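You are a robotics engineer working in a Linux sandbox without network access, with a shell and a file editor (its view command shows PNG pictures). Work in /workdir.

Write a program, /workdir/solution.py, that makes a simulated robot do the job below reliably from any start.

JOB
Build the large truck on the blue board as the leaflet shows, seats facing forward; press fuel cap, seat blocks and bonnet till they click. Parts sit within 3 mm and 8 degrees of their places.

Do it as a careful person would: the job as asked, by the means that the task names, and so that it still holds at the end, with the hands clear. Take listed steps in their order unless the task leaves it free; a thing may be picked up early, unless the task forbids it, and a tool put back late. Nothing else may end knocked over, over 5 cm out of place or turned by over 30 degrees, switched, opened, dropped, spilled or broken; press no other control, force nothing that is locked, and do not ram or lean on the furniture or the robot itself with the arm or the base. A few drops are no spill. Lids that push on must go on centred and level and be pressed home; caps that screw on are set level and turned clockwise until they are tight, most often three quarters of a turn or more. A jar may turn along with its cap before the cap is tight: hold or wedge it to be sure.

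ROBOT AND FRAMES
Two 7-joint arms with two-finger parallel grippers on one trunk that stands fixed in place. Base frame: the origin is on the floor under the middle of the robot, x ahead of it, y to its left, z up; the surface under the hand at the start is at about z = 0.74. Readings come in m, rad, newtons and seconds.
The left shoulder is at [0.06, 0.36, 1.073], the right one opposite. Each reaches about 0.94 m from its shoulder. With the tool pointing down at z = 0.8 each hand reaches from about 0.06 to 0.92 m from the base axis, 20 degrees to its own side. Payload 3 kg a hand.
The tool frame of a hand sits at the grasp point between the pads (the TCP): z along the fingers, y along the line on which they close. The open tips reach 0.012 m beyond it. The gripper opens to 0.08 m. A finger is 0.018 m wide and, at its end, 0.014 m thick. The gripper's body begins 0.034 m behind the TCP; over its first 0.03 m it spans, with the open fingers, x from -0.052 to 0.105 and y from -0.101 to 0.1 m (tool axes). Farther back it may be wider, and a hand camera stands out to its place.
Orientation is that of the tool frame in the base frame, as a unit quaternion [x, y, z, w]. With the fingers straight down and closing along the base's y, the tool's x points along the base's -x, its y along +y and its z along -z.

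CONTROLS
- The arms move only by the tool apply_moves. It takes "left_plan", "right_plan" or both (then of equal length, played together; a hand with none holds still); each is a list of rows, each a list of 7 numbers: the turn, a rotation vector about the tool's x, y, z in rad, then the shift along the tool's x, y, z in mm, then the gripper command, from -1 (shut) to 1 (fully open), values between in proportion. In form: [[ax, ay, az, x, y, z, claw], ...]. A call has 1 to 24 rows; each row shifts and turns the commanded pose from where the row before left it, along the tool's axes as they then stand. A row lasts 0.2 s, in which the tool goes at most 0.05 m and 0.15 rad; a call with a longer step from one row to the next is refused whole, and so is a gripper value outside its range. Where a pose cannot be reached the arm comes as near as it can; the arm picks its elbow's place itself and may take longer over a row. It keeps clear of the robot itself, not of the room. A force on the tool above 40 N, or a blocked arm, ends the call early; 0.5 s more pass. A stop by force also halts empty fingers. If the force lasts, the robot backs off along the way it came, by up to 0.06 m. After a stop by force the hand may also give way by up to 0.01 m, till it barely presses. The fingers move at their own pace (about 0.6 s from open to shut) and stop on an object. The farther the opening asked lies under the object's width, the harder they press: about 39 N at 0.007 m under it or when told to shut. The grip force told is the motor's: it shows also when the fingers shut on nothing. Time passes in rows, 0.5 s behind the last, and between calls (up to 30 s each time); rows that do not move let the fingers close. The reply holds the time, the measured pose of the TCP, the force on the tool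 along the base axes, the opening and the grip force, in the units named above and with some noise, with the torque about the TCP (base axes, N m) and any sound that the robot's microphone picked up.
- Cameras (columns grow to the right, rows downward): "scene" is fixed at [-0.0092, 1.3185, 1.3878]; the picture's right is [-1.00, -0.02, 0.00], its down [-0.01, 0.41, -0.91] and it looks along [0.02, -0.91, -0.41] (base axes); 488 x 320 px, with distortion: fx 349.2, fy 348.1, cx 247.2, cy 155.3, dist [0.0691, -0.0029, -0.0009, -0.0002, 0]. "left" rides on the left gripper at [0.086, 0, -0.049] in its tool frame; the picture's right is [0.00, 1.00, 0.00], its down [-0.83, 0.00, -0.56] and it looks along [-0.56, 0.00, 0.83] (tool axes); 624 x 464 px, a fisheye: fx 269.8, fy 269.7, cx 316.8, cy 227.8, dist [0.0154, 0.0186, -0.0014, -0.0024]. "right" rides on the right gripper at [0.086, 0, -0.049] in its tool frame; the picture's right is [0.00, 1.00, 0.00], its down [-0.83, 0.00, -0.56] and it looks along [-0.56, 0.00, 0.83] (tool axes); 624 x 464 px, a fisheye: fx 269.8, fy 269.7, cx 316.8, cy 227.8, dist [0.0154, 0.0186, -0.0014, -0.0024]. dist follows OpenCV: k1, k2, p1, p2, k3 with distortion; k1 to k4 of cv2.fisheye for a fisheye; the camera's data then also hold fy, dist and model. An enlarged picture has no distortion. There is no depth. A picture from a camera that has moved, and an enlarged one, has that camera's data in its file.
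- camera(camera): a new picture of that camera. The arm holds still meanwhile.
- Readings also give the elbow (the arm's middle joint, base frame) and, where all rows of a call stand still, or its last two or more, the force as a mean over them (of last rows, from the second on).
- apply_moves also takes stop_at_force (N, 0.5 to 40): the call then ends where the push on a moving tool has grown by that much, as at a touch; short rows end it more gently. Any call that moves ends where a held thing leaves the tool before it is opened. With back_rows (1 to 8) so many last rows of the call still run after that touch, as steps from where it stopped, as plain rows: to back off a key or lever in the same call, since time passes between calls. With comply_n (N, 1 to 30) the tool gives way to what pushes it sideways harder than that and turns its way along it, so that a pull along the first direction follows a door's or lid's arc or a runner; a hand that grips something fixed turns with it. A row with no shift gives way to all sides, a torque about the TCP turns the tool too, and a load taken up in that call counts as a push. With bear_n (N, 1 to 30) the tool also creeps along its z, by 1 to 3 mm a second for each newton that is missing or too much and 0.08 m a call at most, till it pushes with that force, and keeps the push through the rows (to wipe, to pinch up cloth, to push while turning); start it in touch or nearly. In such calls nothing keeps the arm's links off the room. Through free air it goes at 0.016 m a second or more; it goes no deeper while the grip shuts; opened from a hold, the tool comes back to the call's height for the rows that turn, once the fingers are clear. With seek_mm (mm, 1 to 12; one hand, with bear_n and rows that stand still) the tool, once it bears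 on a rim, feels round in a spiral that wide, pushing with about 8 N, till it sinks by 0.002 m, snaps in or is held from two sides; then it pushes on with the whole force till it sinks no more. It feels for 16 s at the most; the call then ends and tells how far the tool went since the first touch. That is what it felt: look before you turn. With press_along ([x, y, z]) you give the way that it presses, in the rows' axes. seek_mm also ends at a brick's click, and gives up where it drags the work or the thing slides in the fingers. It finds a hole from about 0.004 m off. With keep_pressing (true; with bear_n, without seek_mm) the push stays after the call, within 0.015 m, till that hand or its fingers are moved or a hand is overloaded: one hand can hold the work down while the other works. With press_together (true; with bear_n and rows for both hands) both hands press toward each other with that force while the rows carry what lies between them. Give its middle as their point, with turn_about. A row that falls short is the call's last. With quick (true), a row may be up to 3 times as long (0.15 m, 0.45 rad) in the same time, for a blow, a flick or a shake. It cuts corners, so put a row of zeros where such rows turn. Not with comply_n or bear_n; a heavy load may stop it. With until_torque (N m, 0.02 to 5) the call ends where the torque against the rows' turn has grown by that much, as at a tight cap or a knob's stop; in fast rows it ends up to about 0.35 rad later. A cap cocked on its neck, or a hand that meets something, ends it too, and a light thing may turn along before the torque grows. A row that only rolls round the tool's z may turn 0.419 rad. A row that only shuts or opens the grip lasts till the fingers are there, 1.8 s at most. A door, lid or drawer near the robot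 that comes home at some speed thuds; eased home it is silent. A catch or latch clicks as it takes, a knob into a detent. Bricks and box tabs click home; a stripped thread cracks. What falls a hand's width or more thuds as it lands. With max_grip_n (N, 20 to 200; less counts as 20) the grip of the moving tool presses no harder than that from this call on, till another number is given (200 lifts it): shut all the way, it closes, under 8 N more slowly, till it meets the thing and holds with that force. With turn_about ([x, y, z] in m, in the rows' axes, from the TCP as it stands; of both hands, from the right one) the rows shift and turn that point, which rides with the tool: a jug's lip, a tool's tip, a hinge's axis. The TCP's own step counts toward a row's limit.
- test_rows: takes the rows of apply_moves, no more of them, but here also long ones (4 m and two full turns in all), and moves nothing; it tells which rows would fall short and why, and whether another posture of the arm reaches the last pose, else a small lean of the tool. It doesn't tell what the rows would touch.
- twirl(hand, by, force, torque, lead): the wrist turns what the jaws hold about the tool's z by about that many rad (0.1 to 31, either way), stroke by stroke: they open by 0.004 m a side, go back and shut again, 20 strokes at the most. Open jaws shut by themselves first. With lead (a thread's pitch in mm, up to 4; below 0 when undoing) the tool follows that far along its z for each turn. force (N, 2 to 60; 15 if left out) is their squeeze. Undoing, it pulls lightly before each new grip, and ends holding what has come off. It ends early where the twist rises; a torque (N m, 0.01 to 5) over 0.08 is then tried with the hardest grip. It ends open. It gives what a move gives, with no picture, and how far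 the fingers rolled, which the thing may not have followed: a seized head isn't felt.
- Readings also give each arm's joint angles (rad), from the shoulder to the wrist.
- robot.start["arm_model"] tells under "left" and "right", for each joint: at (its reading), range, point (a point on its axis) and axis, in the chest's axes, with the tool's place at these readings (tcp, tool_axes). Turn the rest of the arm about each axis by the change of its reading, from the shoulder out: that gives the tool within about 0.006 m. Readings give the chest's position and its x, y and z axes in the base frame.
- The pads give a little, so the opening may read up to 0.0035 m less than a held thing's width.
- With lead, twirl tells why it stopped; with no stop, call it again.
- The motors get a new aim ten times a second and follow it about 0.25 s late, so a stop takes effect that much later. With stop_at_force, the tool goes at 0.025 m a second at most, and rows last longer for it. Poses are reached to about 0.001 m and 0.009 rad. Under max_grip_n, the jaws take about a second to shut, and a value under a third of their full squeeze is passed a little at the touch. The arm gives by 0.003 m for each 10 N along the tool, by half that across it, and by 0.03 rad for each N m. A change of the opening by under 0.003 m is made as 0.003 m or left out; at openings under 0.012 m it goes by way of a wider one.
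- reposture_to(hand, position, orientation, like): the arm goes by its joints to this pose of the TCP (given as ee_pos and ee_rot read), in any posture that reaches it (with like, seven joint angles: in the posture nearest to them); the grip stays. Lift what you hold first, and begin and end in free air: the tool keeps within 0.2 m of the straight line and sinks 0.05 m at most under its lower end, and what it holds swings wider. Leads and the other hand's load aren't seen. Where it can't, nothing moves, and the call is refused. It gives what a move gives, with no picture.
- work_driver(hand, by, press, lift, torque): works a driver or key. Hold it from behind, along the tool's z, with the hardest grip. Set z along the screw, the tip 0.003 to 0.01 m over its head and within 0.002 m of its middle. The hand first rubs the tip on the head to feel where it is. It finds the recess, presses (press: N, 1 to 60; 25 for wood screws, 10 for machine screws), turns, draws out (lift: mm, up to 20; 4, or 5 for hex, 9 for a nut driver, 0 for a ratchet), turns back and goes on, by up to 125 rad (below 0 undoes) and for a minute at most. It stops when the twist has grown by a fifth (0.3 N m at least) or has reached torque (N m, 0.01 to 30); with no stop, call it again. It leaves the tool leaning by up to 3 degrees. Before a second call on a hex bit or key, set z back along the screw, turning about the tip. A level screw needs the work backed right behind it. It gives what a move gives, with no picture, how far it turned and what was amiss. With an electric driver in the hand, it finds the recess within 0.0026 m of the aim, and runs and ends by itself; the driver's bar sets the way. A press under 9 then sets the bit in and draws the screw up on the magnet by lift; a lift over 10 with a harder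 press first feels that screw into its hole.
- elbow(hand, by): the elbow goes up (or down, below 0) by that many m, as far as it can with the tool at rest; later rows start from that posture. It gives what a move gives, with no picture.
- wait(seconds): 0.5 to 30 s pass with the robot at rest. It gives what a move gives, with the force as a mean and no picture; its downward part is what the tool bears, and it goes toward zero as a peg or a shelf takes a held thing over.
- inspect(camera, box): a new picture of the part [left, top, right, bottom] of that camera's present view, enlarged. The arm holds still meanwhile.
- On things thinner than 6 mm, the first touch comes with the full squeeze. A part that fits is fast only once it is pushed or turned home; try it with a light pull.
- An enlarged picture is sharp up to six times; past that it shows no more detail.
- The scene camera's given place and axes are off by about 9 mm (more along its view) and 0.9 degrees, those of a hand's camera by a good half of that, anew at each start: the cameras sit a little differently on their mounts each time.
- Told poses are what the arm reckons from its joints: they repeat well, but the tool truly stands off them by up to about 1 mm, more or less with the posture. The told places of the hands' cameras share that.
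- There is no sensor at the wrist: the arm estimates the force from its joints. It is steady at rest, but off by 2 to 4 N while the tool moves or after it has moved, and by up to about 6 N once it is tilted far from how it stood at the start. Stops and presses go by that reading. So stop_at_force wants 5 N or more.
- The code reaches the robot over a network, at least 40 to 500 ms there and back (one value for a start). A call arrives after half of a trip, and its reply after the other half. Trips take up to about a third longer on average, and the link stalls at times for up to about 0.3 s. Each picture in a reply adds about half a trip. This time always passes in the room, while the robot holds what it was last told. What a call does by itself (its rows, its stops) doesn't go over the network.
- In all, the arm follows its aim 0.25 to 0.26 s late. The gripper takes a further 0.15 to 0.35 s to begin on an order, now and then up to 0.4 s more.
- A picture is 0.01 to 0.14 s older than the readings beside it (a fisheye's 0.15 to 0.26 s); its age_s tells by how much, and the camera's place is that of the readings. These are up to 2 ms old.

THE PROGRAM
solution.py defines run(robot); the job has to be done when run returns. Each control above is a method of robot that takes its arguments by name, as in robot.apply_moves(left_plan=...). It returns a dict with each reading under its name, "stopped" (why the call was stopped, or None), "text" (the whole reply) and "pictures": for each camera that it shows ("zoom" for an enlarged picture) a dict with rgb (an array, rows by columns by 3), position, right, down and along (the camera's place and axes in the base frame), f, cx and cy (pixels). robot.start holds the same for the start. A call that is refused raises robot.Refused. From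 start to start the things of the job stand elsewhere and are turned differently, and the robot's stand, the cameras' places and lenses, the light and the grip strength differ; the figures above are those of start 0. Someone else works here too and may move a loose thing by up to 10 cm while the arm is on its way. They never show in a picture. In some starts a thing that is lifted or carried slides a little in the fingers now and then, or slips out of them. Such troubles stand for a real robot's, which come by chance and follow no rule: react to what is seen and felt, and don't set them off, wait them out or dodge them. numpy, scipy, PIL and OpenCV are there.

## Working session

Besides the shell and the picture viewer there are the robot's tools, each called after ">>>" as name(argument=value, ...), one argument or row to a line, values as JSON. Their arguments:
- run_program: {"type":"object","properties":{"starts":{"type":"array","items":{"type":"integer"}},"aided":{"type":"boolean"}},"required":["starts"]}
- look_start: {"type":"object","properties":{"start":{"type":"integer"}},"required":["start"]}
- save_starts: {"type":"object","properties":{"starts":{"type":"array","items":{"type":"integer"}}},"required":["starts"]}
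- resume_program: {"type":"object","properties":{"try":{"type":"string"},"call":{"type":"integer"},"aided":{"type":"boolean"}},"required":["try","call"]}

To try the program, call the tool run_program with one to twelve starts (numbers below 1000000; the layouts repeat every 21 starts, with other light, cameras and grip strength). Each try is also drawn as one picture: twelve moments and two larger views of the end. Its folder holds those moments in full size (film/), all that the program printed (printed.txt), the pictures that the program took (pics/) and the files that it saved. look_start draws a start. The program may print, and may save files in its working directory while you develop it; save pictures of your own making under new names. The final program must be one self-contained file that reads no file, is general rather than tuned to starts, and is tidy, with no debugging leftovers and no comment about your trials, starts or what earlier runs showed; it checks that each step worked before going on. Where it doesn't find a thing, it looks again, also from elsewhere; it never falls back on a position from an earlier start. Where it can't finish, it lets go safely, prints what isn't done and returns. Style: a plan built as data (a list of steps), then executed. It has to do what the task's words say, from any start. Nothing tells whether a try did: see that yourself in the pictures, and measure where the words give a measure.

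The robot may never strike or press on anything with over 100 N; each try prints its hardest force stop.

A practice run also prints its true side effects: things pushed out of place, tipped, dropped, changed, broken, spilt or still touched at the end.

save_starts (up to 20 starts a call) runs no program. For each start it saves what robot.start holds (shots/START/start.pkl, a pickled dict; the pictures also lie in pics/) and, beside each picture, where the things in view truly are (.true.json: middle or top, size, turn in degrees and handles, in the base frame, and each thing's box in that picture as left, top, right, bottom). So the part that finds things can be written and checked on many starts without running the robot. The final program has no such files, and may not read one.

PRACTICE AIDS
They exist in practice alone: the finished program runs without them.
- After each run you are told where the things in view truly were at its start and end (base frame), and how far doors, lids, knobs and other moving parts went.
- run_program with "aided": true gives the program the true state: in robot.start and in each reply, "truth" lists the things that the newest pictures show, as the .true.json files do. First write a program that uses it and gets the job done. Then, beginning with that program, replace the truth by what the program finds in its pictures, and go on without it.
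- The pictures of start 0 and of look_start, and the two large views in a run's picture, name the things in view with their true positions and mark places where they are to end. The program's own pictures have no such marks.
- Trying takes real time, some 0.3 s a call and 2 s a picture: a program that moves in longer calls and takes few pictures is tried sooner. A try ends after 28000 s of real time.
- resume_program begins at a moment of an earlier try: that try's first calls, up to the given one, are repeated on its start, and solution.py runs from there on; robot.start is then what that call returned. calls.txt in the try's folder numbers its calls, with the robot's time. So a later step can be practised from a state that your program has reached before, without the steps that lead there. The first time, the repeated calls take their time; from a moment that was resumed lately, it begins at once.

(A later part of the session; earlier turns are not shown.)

>>> run_program(
  starts=[10,11,12,13],
)

```text
start 10: the program ran to its end; ended at 1591 s after 749 calls; force stops 0; side effects: none; picture: runs/028_start10/film.png
truly, at the start (base frame, m): black dashboard middle [0.478, 0.25, 0.772], turned 95.0 degrees; green truck seat middle [0.665, 0.237, 0.76], turned -17.0 degrees; green truck seat middle [0.385, 0.185, 0.755], turned 166.0 degrees; green truck seat middle [0.436, 0.081, 0.771], turned -123.0 degrees; green truck seat middle [0.523, 0.144, 0.768], turned 164.0 degrees; grey engine block middle [0.733, -0.377, 0.753], turned -126.0 degrees; truck windscreen middle [0.505, 0.446, 0.774], turned -90.0 degrees; cab back panel middle [0.505, 0.359, 0.774], turned -90.0 degrees; cab door panel middle [0.7, 0.42, 0.781], turned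 -90.0 degrees; cab door panel middle [0.7, 0.31, 0.781], turned -90.0 degrees; cab door panel middle [0.635, 0.42, 0.781], turned -90.0 degrees; cab door panel middle [0.635, 0.31, 0.781], turned -90.0 degrees; cab roof middle [0.473, -0.345, 0.756], turned -107.0 degrees; large spare tyre middle [0.658, -0.3, 0.755], turned 180.0 degrees; red fuel cap middle [0.61, -0.204, 0.752], turned 25.0 degrees; slotted seat block middle [0.516, -0.056, 0.754], turned -82.0 degrees
truly, at the end (base frame, m): black dashboard middle [0.614, 0.021, 0.804], turned -90.0 degrees; green truck seat middle [0.642, 0.055, 0.813], turned -90.0 degrees; green truck seat middle [0.586, 0.055, 0.813], turned -90.0 degrees; green truck seat middle [0.642, 0.102, 0.813], turned -90.0 degrees; green truck seat middle [0.586, 0.103, 0.813], turned -90.0 degrees; grey engine block middle [0.614, -0.041, 0.8], turned 90.0 degrees; truck windscreen middle [0.614, 0.003, 0.822], turned -90.0 degrees; cab back panel middle [0.614, 0.126, 0.822], turned -90.0 degrees; cab door panel middle [0.672, 0.037, 0.813], turned -90.0 degrees; cab door panel middle [0.557, 0.037, 0.813], turned -90.0 degrees; cab door panel middle [0.672, 0.092, 0.813], turned -90.0 degrees; cab door panel middle [0.556, 0.093, 0.813], turned -90.0 degrees; cab roof middle [0.614, 0.065, 0.856], turned 90.0 degrees; large spare tyre middle [0.614, 0.172, 0.809], turned -110.0 degrees; red fuel cap middle [0.563, 0.153, 0.818], turned -110.0 degrees; slotted seat block middle [0.642, 0.055, 0.786], turned 90.0 degrees
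back panel: the left hand was stopped: stopped in row 8 (left hand): the held thing left the tool; the commanded pose is now the measured one
20 built, t 1591 real 1884 cpu 381

start 11: the program ran to its end; ended at 2074 s after 842 calls; force stops 0; side effects: none; picture: runs/028_start11/film.png
truly, at the start (base frame, m): black dashboard middle [0.423, 0.235, 0.772], turned 0.0 degrees; green truck seat middle [0.436, 0.01, 0.76], turned 179.0 degrees; green truck seat middle [0.312, 0.362, 0.766], turned 179.0 degrees; green truck seat middle [0.489, -0.141, 0.76], turned -39.0 degrees; green truck seat middle [0.34, -0.014, 0.765], turned -165.0 degrees; grey engine block middle [0.629, -0.275, 0.754], turned 126.0 degrees; truck windscreen middle [0.405, 0.446, 0.774], turned -90.0 degrees; cab back panel middle [0.405, 0.359, 0.774], turned -90.0 degrees; cab door panel middle [0.6, 0.42, 0.781], turned -90.0 degrees; cab door panel middle [0.6, 0.31, 0.781], turned -90.0 degrees; cab door panel middle [0.535, 0.42, 0.781], turned -90.0 degrees; cab door panel middle [0.535, 0.31, 0.781], turned -90.0 degrees; cab roof middle [0.456, -0.359, 0.756], turned 92.0 degrees; large spare tyre middle [0.621, -0.36, 0.755], turned 142.0 degrees; red fuel cap middle [0.39, -0.048, 0.752], turned 158.0 degrees; slotted seat block middle [0.618, -0.187, 0.754], turned 28.0 degrees
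truly, at the end (base frame, m): black dashboard middle [0.512, 0.022, 0.804], turned -91.0 degrees; green truck seat middle [0.485, 0.056, 0.813], turned -91.0 degrees; green truck seat middle [0.542, 0.103, 0.813], turned -91.0 degrees; green truck seat middle [0.54, 0.055, 0.813], turned -91.0 degrees; green truck seat middle [0.486, 0.104, 0.813], turned -92.0 degrees; grey engine block middle [0.51, -0.041, 0.8], turned -91.0 degrees; truck windscreen middle [0.512, 0.004, 0.822], turned -91.0 degrees; cab back panel middle [0.515, 0.127, 0.822], turned -91.0 degrees; cab door panel middle [0.57, 0.036, 0.813], turned -91.0 degrees; cab door panel middle [0.455, 0.039, 0.813], turned -91.0 degrees; cab door panel middle [0.571, 0.093, 0.813], turned -91.0 degrees; cab door panel middle [0.456, 0.095, 0.813], turned -91.0 degrees; cab roof middle [0.512, 0.067, 0.856], turned -91.0 degrees; large spare tyre middle [0.515, 0.173, 0.809], turned -128.0 degrees; red fuel cap middle [0.464, 0.155, 0.818], turned 54.0 degrees; slotted seat block middle [0.486, 0.104, 0.786], turned 89.0 degrees
seat: the seat slipped out of the fingers
20 built, t 2074 real 2242 cpu 413

start 12: the program ran to its end; ended at 2531 s after 1065 calls; force stops 0; side effects: none; picture: runs/028_start12/film.png
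truly, at the start (base frame, m): black dashboard middle [0.34, 0.365, 0.767], turned -78.0 degrees; green truck seat middle [0.452, 0.178, 0.76], turned -159.0 degrees; green truck seat middle [0.474, 0.14, 0.76], turned -62.0 degrees; green truck seat middle [0.439, 0.08, 0.76], turned -20.0 degrees; green truck seat middle [0.289, -0.234, 0.755], turned -179.0 degrees; grey engine block middle [0.537, -0.507, 0.754], turned -176.0 degrees; truck windscreen middle [0.405, 0.296, 0.774], turned -90.0 degrees; cab back panel middle [0.405, 0.209, 0.774], turned -90.0 degrees; cab door panel middle [0.6, 0.27, 0.781], turned -90.0 degrees; cab door panel middle [0.6, 0.16, 0.781], turned -90.0 degrees; cab door panel middle [0.535, 0.27, 0.781], turned -90.0 degrees; cab door panel middle [0.535, 0.16, 0.781], turned -90.0 degrees; cab roof middle [0.397, -0.466, 0.756], turned -118.0 degrees; large spare tyre middle [0.598, -0.365, 0.755], turned 160.0 degrees; red fuel cap middle [0.301, 0.008, 0.747], turned -135.0 degrees; slotted seat block middle [0.415, -0.181, 0.754], turned 93.0 degrees
truly, at the end (base frame, m): black dashboard middle [0.52, -0.147, 0.808], turned 88.0 degrees; green truck seat middle [0.491, -0.063, 0.813], turned -92.0 degrees; green truck seat middle [0.547, -0.064, 0.813], turned -92.0 degrees; green truck seat middle [0.546, -0.11, 0.815], turned -92.0 degrees; green truck seat middle [0.523, -0.391, 0.76], turned 1.0 degrees; grey engine block middle [0.537, -0.508, 0.754], turned -176.0 degrees; truck windscreen middle [0.405, 0.294, 0.774], turned -90.0 degrees; cab back panel middle [0.405, 0.206, 0.773], turned -90.0 degrees; cab door panel middle [0.6, 0.269, 0.781], turned -90.0 degrees; cab door panel middle [0.6, 0.159,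 0.781], turned -90.0 degrees; cab door panel middle [0.535, 0.269, 0.781], turned -90.0 degrees; cab door panel middle [0.535, 0.159, 0.781], turned -90.0 degrees; cab roof middle [0.397, -0.466, 0.756], turned -118.0 degrees; large spare tyre middle [0.598, -0.365, 0.755], turned 160.0 degrees; red fuel cap middle [0.47, -0.012, 0.818], turned -81.0 degrees; slotted seat block middle [0.546, -0.112, 0.786], turned -92.0 degrees
seat: the seat slid in the fingers
seat: the seat did not go in
seat: the seat did not go in
seat: the seat did not go in
seat: the seat was not where it had been
seat: the seat was not where it had been
seat: the seat did not go in
seat: the seat did not go in
seat: the seat was not where it had been
seat: the seat was not where it had been
seat: the seat was not where it had been
seat: the seat sits badly
FAILED step 8
8 built, t 2531 real 3459 cpu 505

start 13: the program ran to its end; ended at 1798 s after 751 calls; force stops 0; side effects: none; picture: runs/028_start13/film.png
truly, at the start (base frame, m): black dashboard middle [0.707, 0.306, 0.77], turned 32.0 degrees; green truck seat middle [0.343, 0.133, 0.757], turned 180.0 degrees; green truck seat middle [0.371, 0.191, 0.76], turned 153.0 degrees; green truck seat middle [0.452, 0.209, 0.771], turned -41.0 degrees; green truck seat middle [0.445, -0.002, 0.766], turned -40.0 degrees; grey engine block middle [0.598, -0.185, 0.754], turned 14.0 degrees; truck windscreen middle [0.455, 0.396, 0.774], turned -90.0 degrees; cab back panel middle [0.455, 0.309, 0.774], turned -90.0 degrees; cab door panel middle [0.65, 0.37, 0.781], turned -90.0 degrees; cab door panel middle [0.65, 0.26, 0.781], turned -90.0 degrees; cab door panel middle [0.585, 0.37, 0.781], turned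 -90.0 degrees; cab door panel middle [0.585, 0.26, 0.781], turned -90.0 degrees; cab roof middle [0.452, -0.323, 0.756], turned -90.0 degrees; large spare tyre middle [0.575, -0.343, 0.755], turned -90.0 degrees; red fuel cap middle [0.377, -0.146, 0.752], turned -29.0 degrees; slotted seat block middle [0.655, -0.166, 0.754], turned -70.0 degrees
truly, at the end (base frame, m): black dashboard middle [0.567, -0.029, 0.804], turned -90.0 degrees; green truck seat middle [0.539, 0.005, 0.813], turned -89.0 degrees; green truck seat middle [0.595, 0.005, 0.813], turned -90.0 degrees; green truck seat middle [0.595, 0.054, 0.813], turned -90.0 degrees; green truck seat middle [0.539, 0.053, 0.813], turned -90.0 degrees; grey engine block middle [0.568, -0.091, 0.8], turned -89.0 degrees; truck windscreen middle [0.568, -0.046, 0.822], turned -90.0 degrees; cab back panel middle [0.566, 0.076, 0.822], turned -90.0 degrees; cab door panel middle [0.625, -0.013, 0.813], turned -90.0 degrees; cab door panel middle [0.509, -0.013, 0.813], turned -90.0 degrees; cab door panel middle [0.624, 0.043, 0.813], turned -90.0 degrees; cab door panel middle [0.509, 0.043, 0.813], turned -90.0 degrees; cab roof middle [0.567, 0.016, 0.856], turned -90.0 degrees; large spare tyre middle [0.566, 0.123, 0.809], turned -5.0 degrees; red fuel cap middle [0.515, 0.103, 0.818], turned -139.0 degrees; slotted seat block middle [0.539, 0.053, 0.786], turned -90.0 degrees
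engine: there is no way to bring the engine to its place
20 built, t 1798 real 2020 cpu 364
```

```bash
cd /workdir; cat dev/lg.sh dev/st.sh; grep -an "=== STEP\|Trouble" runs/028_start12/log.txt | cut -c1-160
```

```text
#!/bin/bash
# lg.sh RUN from-regex to-regex [grep pattern]
sed -n "/$2/,/$3/p" runs/$1/log.txt | grep -E "${4:-STEP|move|closed|pass|line up|height|CHECK|reply|rouble|wound|unwind|aside|observer}" | grep -vE "reply.*\[.stopped in row [0-9]+ \((left|right) hand\): the force on the tool changed" | sed -E 's/\[ +/[/g; s/ +/ /g; s/ [0-9]+s\]/]/; s/., .stopped in row [0-9]+ \((left|right) hand\): the force on the tool changed.*//; s/the (left|right) tool went since the first touch/went/; s/stopped in row [0-9]+ \((left|right) hand\)//; s/\. / /g; s/([0-9]\.[0-9])[0-9]+ /\1 /g; s/array//g' | uniq | cut -c1-${W:-150}
#!/bin/bash
# st.sh RUN from to : one line per step
dev/lg.sh $1 "${2:-STEP 0 }" "${3:-XXX}" "STEP|height|CHECK|heard|rouble|unwind|aside|no clear|1.35" | awk '/STEP/{printf "\n%s",$0;next} /height/{printf " | h %s %s %s",$3,$4,$5;next} /Trouble/{printf " |%s",$0;next} {sub(/^\[[0-9]+\]/,""); printf " |%s",$0}' | sed -E 's/reply (left|right) \[[^]]*\] //g; s/unwind (left|right) \[[^]]*\]/unwind/g; s/\[.heard: //g; s/=== STEP //; s/h \[/h /g; s/Trouble the/!/g; s/ (True|False)//g'; echo
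36:[49 108s] === STEP 0 fuel cap
47:[65 188s] no vantage 1 <run_path>.Trouble: no camera gets a view of the place
61:[76 210s] === STEP 1 seat block
85:[101 263s] === STEP 2 seat block
114:[130 325s] === STEP 3 seat block
130:[150 383s] no vantage 1 <run_path>.Trouble: no camera gets a view of the place
150:[179 451s] === STEP 4 seat block
178:[209 514s] === STEP 5 dashboard
189:[224 556s] no vantage 1 <run_path>.Trouble: no camera gets a view of the place
209:[239 579s] === STEP 6 seat
225:[276 697s] no vantage 1 <run_path>.Trouble: no camera gets a view of the place
226:[276 697s] no vantage 1.2 <run_path>.Trouble: no camera gets a view of the place
242:[290 722s] === STEP 7 seat
273:[341 861s] === STEP 8 seat
288:[365 939s] Trouble the seat slid in the fingers 
394:[455 1131s] Trouble the seat did not go in 
412:[496 1250s] no vantage 1 <run_path>.Trouble: no camera gets a view of the place
461:[531 1316s] no vantage 1 <run_path>.Trouble: no camera gets a view of the place
487:[551 1364s] no vantage 1 <run_path>.Trouble: no camera gets a view of the place
513:[570 1406s] Trouble the seat did not go in 
514:[574 1415s] no vantage 1 <run_path>.Trouble: no camera gets a view of the place
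563:[609 1477s] no vantage 1 <run_path>.Trouble: no camera gets a view of the place
589:[628 1521s] no vantage 1 <run_path>.Trouble: no camera gets a view of the place
615:[647 1566s] Trouble the seat did not go in 
620:[659 1595s] Trouble the seat was not where it had been 
628:[669 1622s] Trouble the seat was not where it had been 
726:[764 1846s] no vantage 1 <run_path>.Trouble: no camera gets a view of the place
753:[784 1895s] Trouble the seat did not go in 
771:[826 2009s] no vantage 1 <run_path>.Trouble: no camera gets a view of the place
820:[862 2077s] no vantage 1 <run_path>.Trouble: no camera gets a view of the place
846:[882 2126s] no vantage 1 <run_path>.Trouble: no camera gets a view of the place
872:[901 2166s] Trouble the seat did not go in 
877:[912 2187s] Trouble the seat was not where it had been 
885:[922 2214s] Trouble the seat was not where it had been 
917:[972 2333s] Trouble the seat was not where it had been 
942:[1009 2424s] no vantage 1 <run_path>.Trouble: no camera gets a view of the place
991:[1044 2488s] no vantage 1 <run_path>.Trouble: no camera gets a view of the place
1012:[1065 2531s] Trouble the seat sits badly 
```

View /workdir/runs/028_start12/film.png

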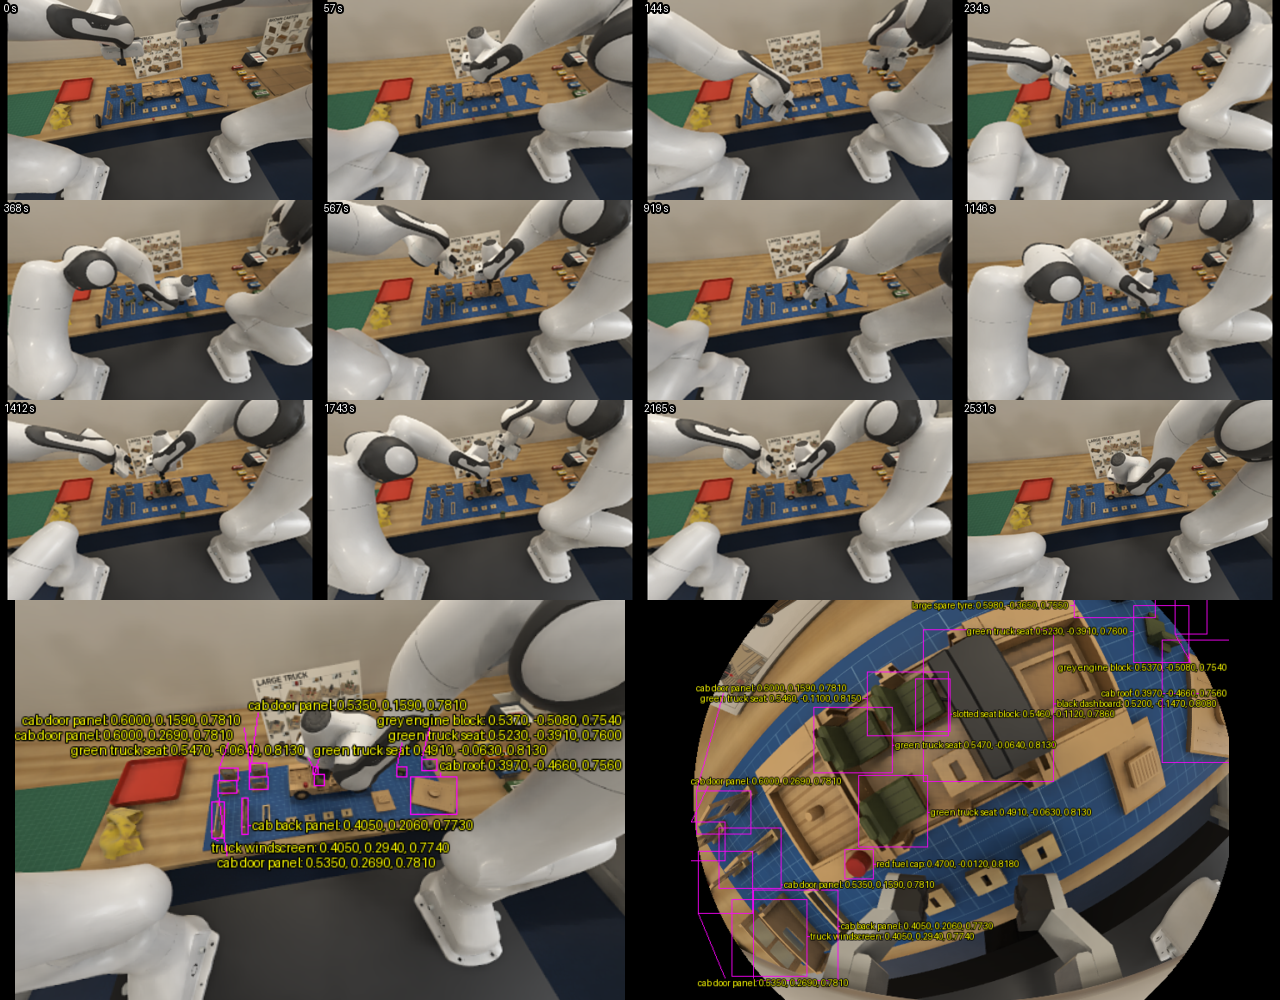

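```bash
cd /workdir; sed -n 1,35p runs/028_start12/log.txt | cut -c1-170; sed -n 178,209p runs/028_start12/log.txt | cut -c1-220
```

```text
[24 56s] checkpoint cal
[26 61s] look left 0.0 1 1 [ 0.47 -0.09  0.47  1.91  0.82  1.66] [0. 0. 0.]
[28 64s] look left 0.0 1 1 [ 0.01  0.16  0.39  0.22 -1.19 -1.34] [0. 0. 0.]
[30 67s] look left 0.43 341 4 [-0.28  0.55  0.44  0.82 -1.88  0.87] [-0.1  -0.01 -0.34]
[32 71s] look left 0.39 288 7 [ 0.1  -0.07 -0.24  0.56 -2.1  -0.05] [-0.28 -0.39 -0.42]
[35 82s] look right 0.38 1082 3 [ 0.07 -0.78  0.18  1.67  0.86 -0.97] [-0.07  0.11 -1.11]
[37 86s] look right 0.43 1700 2 [-0.42 -0.59  0.32 -0.6  -0.82  1.29] [0.12 0.22 1.13]
[39 90s] look right 0.44 1483 3 [-0.1  -0.89  0.07  0.8   0.18  8.64] [0.23 0.21 0.55]
[41 94s] look right 0.4 1250 1 [ 0.08 -0.31 -0.11  0.48  2.73 -0.47] [-0.03  0.13  0.95]
[43 97s] look right 0.31 326 5 [-0.56  0.01  0.52 -1.21  1.44 -1.04] [-0.06  0.22  0.33]
[45 101s] look right 0.36 445 5 [-0.13 -0.3   0.13 -1.81  0.29  0.14] [0.05 0.2  2.54]
[47 105s] look right 0.0 1 1 [-0.48 -0.61  0.21 -0.36  1.02  0.47] [0.05 0.2  2.54]
[49 108s] look right 0.0 1 1 [-0.48 -0.27  0.62  0.4   1.37  0.08] [0.05 0.2  2.54]
[49 108s] leaflet 0.980648 [ 20. 213.  -5.   8.   0.   0.]
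[49 108s] identify door False 0.58 [-355.5    84.99    0.91   -0.02    0.28    0.49]
[49 108s] identify door False 0.58 [-244.75   19.86    0.34    0.14   -0.13    0.11]
[49 108s] identify door False 0.57 [-355.19   19.67    0.85   -0.01    0.09   -0.07]
[49 108s] identify door False 0.47 [-247.74   85.11    0.18    0.04    1.72    0.6 ]
[49 108s] identify back panel False 0.59 [-300.73 -109.98    0.25    0.01    4.35   -0.04]
[49 108s] identify windscreen False 0.58 [-374.38 -110.16    0.45    0.06   -3.26   -0.03]
[49 108s] identify seat False 0.42 [-257.08  -79.59   15.06  -35.75  -89.35  -35.64]
[49 108s] identify seat False 0.37 [-207.82  -35.41   15.3   -77.77  -89.44   96.53]
[49 108s] identify seat False 0.32 [ 132.39 -218.28    9.66  129.12  -89.38   25.85]
[49 108s] identify seat False 0.31 [-172.26  -92.71   15.07  -88.21  -89.7   -24.54]
[49 108s] identify fuel cap False 0.44 [ -93.49 -213.58   -4.84   40.17    0.01   -0.07]
[49 108s] identify spare tyre False 0.46 [279.84  83.19  -0.24  75.03   0.16  -0.28]
[49 108s] identify dashboard False 0.49 [-442.82 -174.14   -5.07   12.11    0.43   -0.01]
[49 108s] identify engine False 0.27 [421.67  22.27   0.04  93.28  -0.04   0.28]
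[49 108s] identify roof False 0.37 [ 380.89 -117.79    0.42  152.13   -0.02    0.2 ]
[49 108s] identify bonnet False 0.35 [ 194.95 -115.01    0.57   -0.05   -0.21    0.51]
[49 108s] identify seat block False 0.55 [ 437.67  102.88   -1.03 -101.99   -0.46  -10.76]
[49 108s] identify seat block False 0.48 [201.48 118.59   0.11 108.19  -2.     0.05]
[49 108s] identify seat block False 0.46 [333.68  15.04   0.08  54.22   0.73  -0.09]
[49 108s] identify seat block False 0.41 [ 95.86 -99.42  -0.01   2.95  -0.33   1.78]
[49 108s] checkpoint s0
[209 514s] === STEP 5 dashboard
[211 518s] look left 0.0 1 1 [-0.27  0.14 -0.12  0.23  0.29 -0.39] [-0.73 -0.91  0.76]
[211 518s] refit dashboard 0.44 [  0.14  -0.37  -0.44 -11.32  -3.54  -1.98]
[213 524s] look left 0.0 1 1 [ 0.33  0.91 -0.05  0.82 -0.28 -0.07] [-0.73 -0.91  0.76]
[213 524s] refit dashboard 0.6 [  0.63   1.03   0.4   13.74 -25.7   -6.57]
[213 524s]   joint 0.47 [ 0.06  0.75  0.83  7.61 -0.91 -1.06] [-443.19 -173.94   -4.69   11.93    0.17    0.19]
[213 524s] move 4.86 [('right', 16, array([ -1.,   0.,  48.,  90.,   0., 180.]))]
[218 540s] look right 0.0 1 1 [ 0.15  0.87 -0.26  0.88 -0.03  0.36] [-0.73 -0.91  0.76]
[218 540s] refit dashboard 0.41 [-0.07  1.22 -0.54  8.62  5.19 -0.98]
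[218 540s]   joint 0.35 [ 0.32 -0.06 -0.1  -6.14 -0.42  5.49] [-443.13 -173.62   -4.79   12.25   -0.18    0.14]
[220 545s] closed 15.0 16.02 [-0.2  -0.   -0.3  -0.    3.29  0.  ] 17.3
[224 556s] no vantage 1 <run_path>.Trouble: no camera gets a view of the place
[226 562s] look left 0.69 759 2 [ 0.06  0.13  0.23 -2.31  0.39 -0.7 ] [-0.5  -0.71  1.84]
[227 562s] look right 0.51 917 1 [-0.38 -0.13  0.33 -4.82  0.75 -0.03] [-0.22 -1.31  1.75]
[227 562s] load dashboard 0.39 623 [-0.71 -0.67  0.86 14.   -0.06  1.91]
[227 562s] line up [-1.93 -0.77 48.34  5.18  4.09 -2.15]
[229 565s] look left 0.69 771 2 [ 0.09 -0.19  0.3  -1.85  0.73 -0.51] [-0.39 -0.87  1.82]
[230 565s] look right 0.53 953 2 [-0.55 -0.35  0.05 -5.18  0.95 -0.13] [-0.22 -1.24  1.26]
[230 565s] load dashboard 0.32 580 [ 0.09 -0.01 -0.15  6.17  0.42  0.36]
[230 565s] line up [ 0.3  -0.16 38.12  3.   -2.14 -2.03]
[232 570s] look left 0.74 779 2 [ 0.1   0.11  0.44 -2.42  0.62 -0.59] [-0.38 -0.78  1.86]
[233 570s] look right 0.57 761 1 [-0.76 -0.11 -0.07 -4.42  0.06  1.07] [-0.29 -1.13  2.64]
[233 570s] load dashboard 0.34 493 [-0.07  0.07 -0.29  0.64 -4.93  0.54]
[233 570s] line up [-0.24  0.53  8.59  4.41 -0.1  -2.81]
[234 575s]   reply right [ 0.7 -0.1  0.1] ["stopped in row 10 (right hand): the force on the tool changed by as much as was asked; the commanded pose now lies on the row's li"]
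[234 575s] height [ 0.06 -0.3  -0.09 -5.6   1.88 -2.87] [ 0.7 -0.1  0.1]
[234 575s] height [ 0.06 -0.3  -0.09 -5.6   1.88 -2.87] [ 0.7 -0.1  0.1]
[238 579s] look left 0.73 924 2 [ 0.1   0.1   0.4  -2.24  0.71 -0.24] [-0.4  -0.81  2.14]
[239 579s] look right 0.49 1025 1 [-0.55 -0.    0.14 -3.98 -0.38  0.58] [-0.31 -1.07  2.59]
[239 579s] CHECK dashboard 0.35 0.35 619 [ 0.33  0.2  -0.3  13.47 -3.45 -1.32]
[239 579s] checkpoint s6
[239 579s] === STEP 6 seat
```

```bash
cd /workdir; cat src/g_search.py
```

```text
# ---------------------------------------------------------------- finding the parts

CELL, LEVEL, DIRECTIONS = 2 * MM, 5 * MM, 12
FAIR_FIT = 0.2


def overhead(view, image, low, size, level):
    """An image of a view, of any scale, as it lies on a level plane; rows run along x."""
    scale = image.shape[1] / view.size[0]
    middle = (view.middle + 0.5) * scale - 0.5
    lens = np.array([[view.focal * scale, 0, middle[0]], [0, view.focal * scale, middle[1]], [0, 0, 1]])
    plane = np.c_[[0, CELL, 0], [CELL, 0, 0], np.r_[low, level] - view.eye]
    return cv2.warpPerspective(image, lens @ view.pose[:3, :3].T @ plane, tuple(size[::-1].tolist()),
                               flags=cv2.WARP_INVERSE_MAP | cv2.INTER_LINEAR)


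def edge_images(view, colour, known, floor):
    """Small images of the edges that no known thing explains, one for each level direction in which
    the colour lies beside the edge, and last an image of how much each pixel counts."""
    scale = min(1.0, (view.eye[2] - floor) / view.focal / (0.7 * MM))
    image, likeness = (cv2.resize(whole, None, fx=scale, fy=scale, interpolation=cv2.INTER_AREA)
                       for whole in (view.image, view.likeness(colour)))
    down, right = np.gradient(image, axis=(0, 1))
    xx, xy, yy = (right * right).sum(-1), (right * down).sum(-1), (down * down).sum(-1)
    angle, strength = np.arctan2(2 * xy, xx - yy) / 2, np.sqrt(np.hypot(2 * xy, xx - yy))
    strength = np.maximum(0, strength - 0.5 * view.noise)
    strength = strength / (strength + view.noise)
    draw_edges(strength, view, known, 0)
    pixels = np.stack(np.meshgrid(*map(np.arange, strength.shape[::-1])), -1).astype(np.float32)
    across = np.stack([np.cos(angle), np.sin(angle)], -1)
    flat = (pixels / scale - view.middle) / view.focal
    heading = unit((np.dstack([across, -(flat * across).sum(-1)]) @ view.pose[:3, :3].T)[..., :2]).astype(np.float32)
    beside = [strength * view.read(pixels + 2.5 * side * across, likeness) for side in SIDES]
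    turns = np.arange(DIRECTIONS) * 2 * np.pi / DIRECTIONS
    cosines = heading @ np.float32([np.cos(turns), np.sin(turns)])
    edges = np.where(cosines > 0, beside[0][..., None], beside[1][..., None]) * (cosines ** 2) ** 2
    edges = cv2.dilate(edges, np.ones((3, 3), np.uint8))[1::2, 1::2]
    weight = (view.rays(pixels[1::2, 1::2] / scale)[..., 2:] ** 12).astype(np.float32)
    return np.dstack([edges * weight, weight])


def evidence(views, colour, known, low, size, floor, levels):
    """For each level, cell and direction: how well the views agree on an edge there."""
    total = np.zeros((levels, *size, DIRECTIONS + 1), np.float32)
    for view in views:
        footprint = np.argwhere(overhead(view, np.ones(view.size[::-1], np.uint8), low, size, floor))
        if len(footprint):
            first, last = footprint.min(0), footprint.max(0) + 1
            images = edge_images(view, colour, known, floor)
            for level in range(levels):
                total[level, first[0]:last[0], first[1]:last[1]] += overhead(
                    view, images, low + first * CELL, last - first, floor + level * LEVEL)
    return (255 * total[..., :-1] / (total[..., -1:] + 0.02)).astype(np.uint8)


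@dataclass(frozen=True)
class Rests:
    """Some ways for a part to lie, and how finely, at how many places and with how many guesses they are tried."""
    sides: int
    slants: int
    step: float
    effort: float
    guesses: int


UPRIGHT, ON_A_SIDE = Rests(1, 0, 3 * MM, 1.5e8, 5), Rests(6, 0, 4 * MM, 1e9, 10)
SLANTED, ANYHOW = Rests(6, 60, 7 * MM, 4e8, 16), Rests(6, 150, 7 * MM, 1.5e8, 16)


@functools.lru_cache(None)
def templates(kind, rests):
    """The rotations that a part may rest in, the height of its centre in each, and for each some edge
    samples as (level, x cell, y cell, direction) about that centre."""
    shape, numbers = SHAPES[kind], np.arange(rests.slants)
    heights, turns = 1 - (2 * numbers + 1) / max(1, rests.slants), numbers * 2.39996
    spread = np.c_[np.sqrt(1 - heights ** 2)[:, None] * np.c_[np.cos(turns), np.sin(turns)], heights]
    ups = [*np.vstack([np.eye(3)[::-1], -np.eye(3)])[:rests.sides], *spread]
    yaws = int(2 * np.pi * shape.radius / rests.step)
    spins = turn_matrix(np.arange(yaws)[:, None] * 2 * np.pi / yaws * UP)
    rotations, centre_heights, samples = [], [], []
    for up in ups:
        rest = Rotation.align_vectors([UP], [up])[0].as_matrix()
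        index = shape.edges_facing(shape.centre + up)
        index = index[np.abs(shape.tangents[index] @ up) < 0.75]
        if len(index) < 10:
            continue
        lengths = 1 + (np.minimum(shape.side_a[index] @ up, shape.side_b[index] @ up) < 0.05)
        index = np.repeat(index, lengths)
        index = index[np.linspace(0, len(index) - 1, 48).astype(int)]
        points, across = (shape.points[index] - shape.centre) @ rest.T, np.cross(shape.tangents[index] @ rest.T, UP)
        outward = (shape.side_a + shape.side_b)[index] @ rest.T + shape.drawn[index, None] * -points
        across *= np.where((across * outward).sum(1) > 0, -1, 1)[:, None]
        height = -((shape.corners - shape.centre) @ up).min()
        points, across = points @ np.swapaxes(spins, 1, 2), across @ np.swapaxes(spins, 1, 2)
        direction = np.round(np.arctan2(across[..., 1], across[..., 0]) / (2 * np.pi) * DIRECTIONS) % DIRECTIONS
        samples.append(np.dstack([(points[..., 2] + height) / LEVEL, points[..., :2] / CELL, direction]))
        rotations.append(spins @ rest)
        centre_heights.append(np.full(yaws, height))
    return np.vstack(rotations), np.concatenate(centre_heights), np.vstack(samples).round().astype(int)


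def best_matches(volume, places, samples):
    """The best pairs of a template and a place in a volume of evidence, as (score, template, place)."""
    offsets = (samples @ np.array(volume.strides)).astype(np.int32)
    volume, starts = volume.ravel(), (places * DIRECTIONS).astype(np.int32)
    best, turns, pairs = np.zeros(len(places), int), np.zeros(len(places), int), []
    for turn, row in enumerate(offsets):
        scores = volume[row[:, None] + starts].sum(0, dtype=np.uint16)
        pairs.append((scores.max(), turn, places[scores.argmax()]))
        turns[scores > best], best = turn, np.maximum(best, scores)
    return sorted([*pairs, *zip(best, turns, places)], reverse=True)[:3000]


def guesses(scene, views, kind, area, rests, on_things):
    """The poses within an area, given by two corners, at which a part's edges fit the views best."""
    shape, floor = SHAPES[kind], scene.site[2, 3] + TABLE_LEVEL * MM
    rotations, heights, samples = templates(kind, rests)
    border = np.abs(samples[..., 1:3]).max()
    low, size = area[0] - border * CELL, np.ceil((area[1] - area[0]) / CELL).astype(int) + 2 * border
    grid = low + np.moveaxis(np.indices(size), 0, -1) * CELL
    ground = np.minimum(scene.relief().height(grid), np.inf if on_things else scene.site[2, 3])
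    ground = np.round((ground - floor) / LEVEL).clip(0, 24).astype(np.uint8)
    grounds = [ground, *(change(ground, np.ones((15, 15), np.uint8)) for change in (cv2.erode, cv2.dilate))]
    known = [(BOARD, scene.site), *scene.obstacles()]
    volume = evidence(views, shape.colour, known, low, size, floor, int(ground.max()) + samples[..., 0].max() + 1)

    edges = volume[np.median(samples[..., 0]).astype(int) + 1].max(-1)
    busy = cv2.blur(edges.astype(np.float32), (2 * border, 2 * border))
    allowed = np.zeros(size, bool)
    allowed[border:-border, border:-border] = scene.is_on_table(grid)[border:-border, border:-border]
    cells = np.flatnonzero(allowed)
    cells = cells[np.argsort(-busy.ravel()[cells])[:int(rests.effort / samples[..., 0].size)]]
    places = np.unique(np.concatenate([cells + ground.size * level.ravel()[cells].astype(int) for level in grounds]))
    found = []
    for _, turn, place in best_matches(volume, places, samples):
        level, x, y = np.unravel_index(place, volume.shape[:3])
        centre = np.r_[grid[x, y], floor + level * LEVEL + heights[turn]]
        pose = frame(centre - rotations[turn] @ shape.centre, rotations[turn])
        if len(found) < rests.guesses and all(apart(kind, pose, other) > 6 * MM for other in found):
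            found.append(pose)
    return found


def overlap(scene, shape, pose, without=None):
    """The share of a shape that would lie well inside other things."""
    points = moved(pose, shape.hull_points)
    things = [(BOARD, scene.site), (LEAFLET, scene.leaflet), *scene.obstacles(without)]
    inside = [other.distance(moved(inverse(place), points)) < -2 * MM for other, place in things if place is not None]
    return np.any(inside, 0).mean()


def may_be_printed(scene, shape, pose):
    """Whether a pose is so near the leaflet that it may stem from the pictures on it."""
    if scene.leaflet is None:
        return False
    return LEAFLET.distance(moved(inverse(scene.leaflet) @ pose, shape.corners)).min() < 6 * MM


def best_fit(scene, views, part, starts, reach=4 * MM, slack=(4 * MM, 0.2)):
    """Fits a part from several first guesses and keeps the best result that is possible."""
    shape, obstacles, fits = part.shape, scene.obstacles(part), [Fit(None, 0.0, 0)]
    twins = [other.pose for other in scene.lying(part.kind) if other is not part]
    for start in starts:
        centre = moved(start, shape.centre)
        near = [view for view in views if view.holds(view.project(centre)[0], -40)]
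        near.sort(key=lambda view: norm(view.eye - centre))
        result = fit(near[:3], shape, start, obstacles, reach, slack)
        result.score *= min(1.0, result.count / (0.25 * len(shape.points)))
        result.score *= max(0, 1 - 5 * overlap(scene, shape, result.pose, part))
        if part.pose is None:
            doubts = sum(apart(part.kind, result.pose, empty) < 8 * MM for empty in part.not_at)
            result.score *= 0.7 ** (doubts + 2 * may_be_printed(scene, shape, result.pose))
        if all(apart(part.kind, result.pose, twin) > 8 * MM for twin in twins):
            fits.append(result)
    return max(fits, key=lambda result: result.score)


def find_leaflet(scene, views):
    """The pose of the leaflet's lower edge, where pale paper meets the table; None if it does not show."""
    floor = scene.site[2, 3] + TABLE_LEVEL * MM
    low, size = scene.site[:2, 3] + [0.0, -0.8], np.array([250, 800])
    pale = sum(overhead(view, np.minimum(1, 8 * view.likeness("grey")) * (view.image[..., 1] > 4.0), low, size, floor)
               for view in views)
    seen = sum(overhead(view, np.ones(view.size[::-1], np.float32), low, size, floor) for view in views)
    pale = pale / np.maximum(seen, 1)
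    spots = np.array([(x, y, TABLE_LEVEL) for x in range(-400, 401, 10) for y in range(135, 340, 3)]) * MM
    poses = scene.site @ shifted(np.array([at(yaw=yaw) for yaw in range(-24, 25, 2)])[:, None], spots)
    poses = poses.reshape(-1, 4, 4)

    def paleness(xs, y):
        points = moved(poses, np.array([(x, y, 0) for x in xs]) * MM)[..., :2]
        cells = ((points - low) / CELL + 0.5).astype(int).clip(0, size - 1)
        return pale[cells[..., 0], cells[..., 1]].mean(1)

    along = range(-200, 201, 25)
    scores = paleness(along, 3) - paleness(along, -5) - 0.2 * paleness((-240, -220, 220, 240), 3)
    log("leaflet", scores.max(), rep(inverse(scene.site) @ poses[scores.argmax()]))  #dev
    return poses[scores.argmax()] if scores.max() > 0.4 else None


def identify(scene, views, area, thorough):
    """Looks in the views for every lost part; when thorough, also toppled and on top of other things."""
    for part in scene.lost():
        starts = [scene.truck @ step.place for step in PLAN if step.kind == part.kind and part.not_at]
        starts += [scene.site @ pose @ lean for pose in STAND_POSES.get(part.kind, ()) for lean in LEANS]
        likely = [] if part.kind in STAND_POSES else [ANYHOW if part.kind == "seat" else UPRIGHT]
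        for rests in likely + [ON_A_SIDE, SLANTED] * thorough:
            starts += guesses(scene, views, part.kind, area, rests, thorough)
        result = best_fit(scene, views, part, starts)
        log("identify", part.kind, thorough, result.score, result.pose is not None and rep(inverse(scene.site) @ result.pose))  #dev
        if result.score > FAIR_FIT:
            part.pose = result.pose


def views_from_above(scene, targets, distance):
    views = []
    for target in targets:
        try:
            views.append(scene.view_of(target, distance, 0.6 * distance))
        except Trouble:
            log("no view", traceback.format_exc().splitlines()[-1])  #dev
            continue
    return views


def survey(scene):
    """Searches the whole working area, and again from other places while a part is missing."""
    corners = moved(scene.site, np.array([(-540, TABLE_EDGE - 15, 0), (540, 260, 0)]) * MM)[:, :2]
    area, views = (corners.min(0), corners.max(0)), []
    for xs, ys in ((range(-420, 421, 168), (-150, 100)), (range(336, -337, -168), (-190, -25, 150))):
        spots = [(x, y, 0) for turn, x in enumerate(xs) for y in ys[::(-1) ** turn]]
        views += views_from_above(scene, moved(scene.site, np.array(spots) * MM), 0.28)
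        if scene.leaflet is None:
            scene.leaflet = find_leaflet(scene, views)
        identify(scene, views, area, thorough=False)
        if not scene.lost():
            return
    identify(scene, views, area, thorough=True)


def search_near(scene, point):
    """Searches round the place where a part was last known, and then everywhere."""
    point = np.r_[point[:2], scene.site[2, 3]]
    views = views_from_above(scene, point + np.array([(1, 1, 0), (1, -1, 0), (-1, -1, 0), (-1, 1, 0)]) * 0.055, 0.25)
    identify(scene, views, (point[:2] - 0.14, point[:2] + 0.14), thorough=True)
    if scene.lost():
        survey(scene)


def field_for(part):
    """The radius of a picture that shows a part and enough round it."""
    return 0.055 + 0.5 * part.shape.radius


def close_look(scene, part, unlike=UP):
    """A near view of a part, from a direction unlike a given one."""
    relief, points = scene.relief(part), moved(part.pose, part.shape.hull_points[::4]) + MM * UP

    def rate(eyes):
        sight = unit(eyes - part.centre)
        hidden = 1 - relief.shows(points, eyes).mean(1)
        return 5 * hidden + 8 * np.maximum(0, sight @ unlike - 0.5) + 6 * (sight[:, 2] - 0.85) ** 2

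    return scene.view_of(part.centre, 0.13 + part.shape.radius, field_for(part), rate)
```

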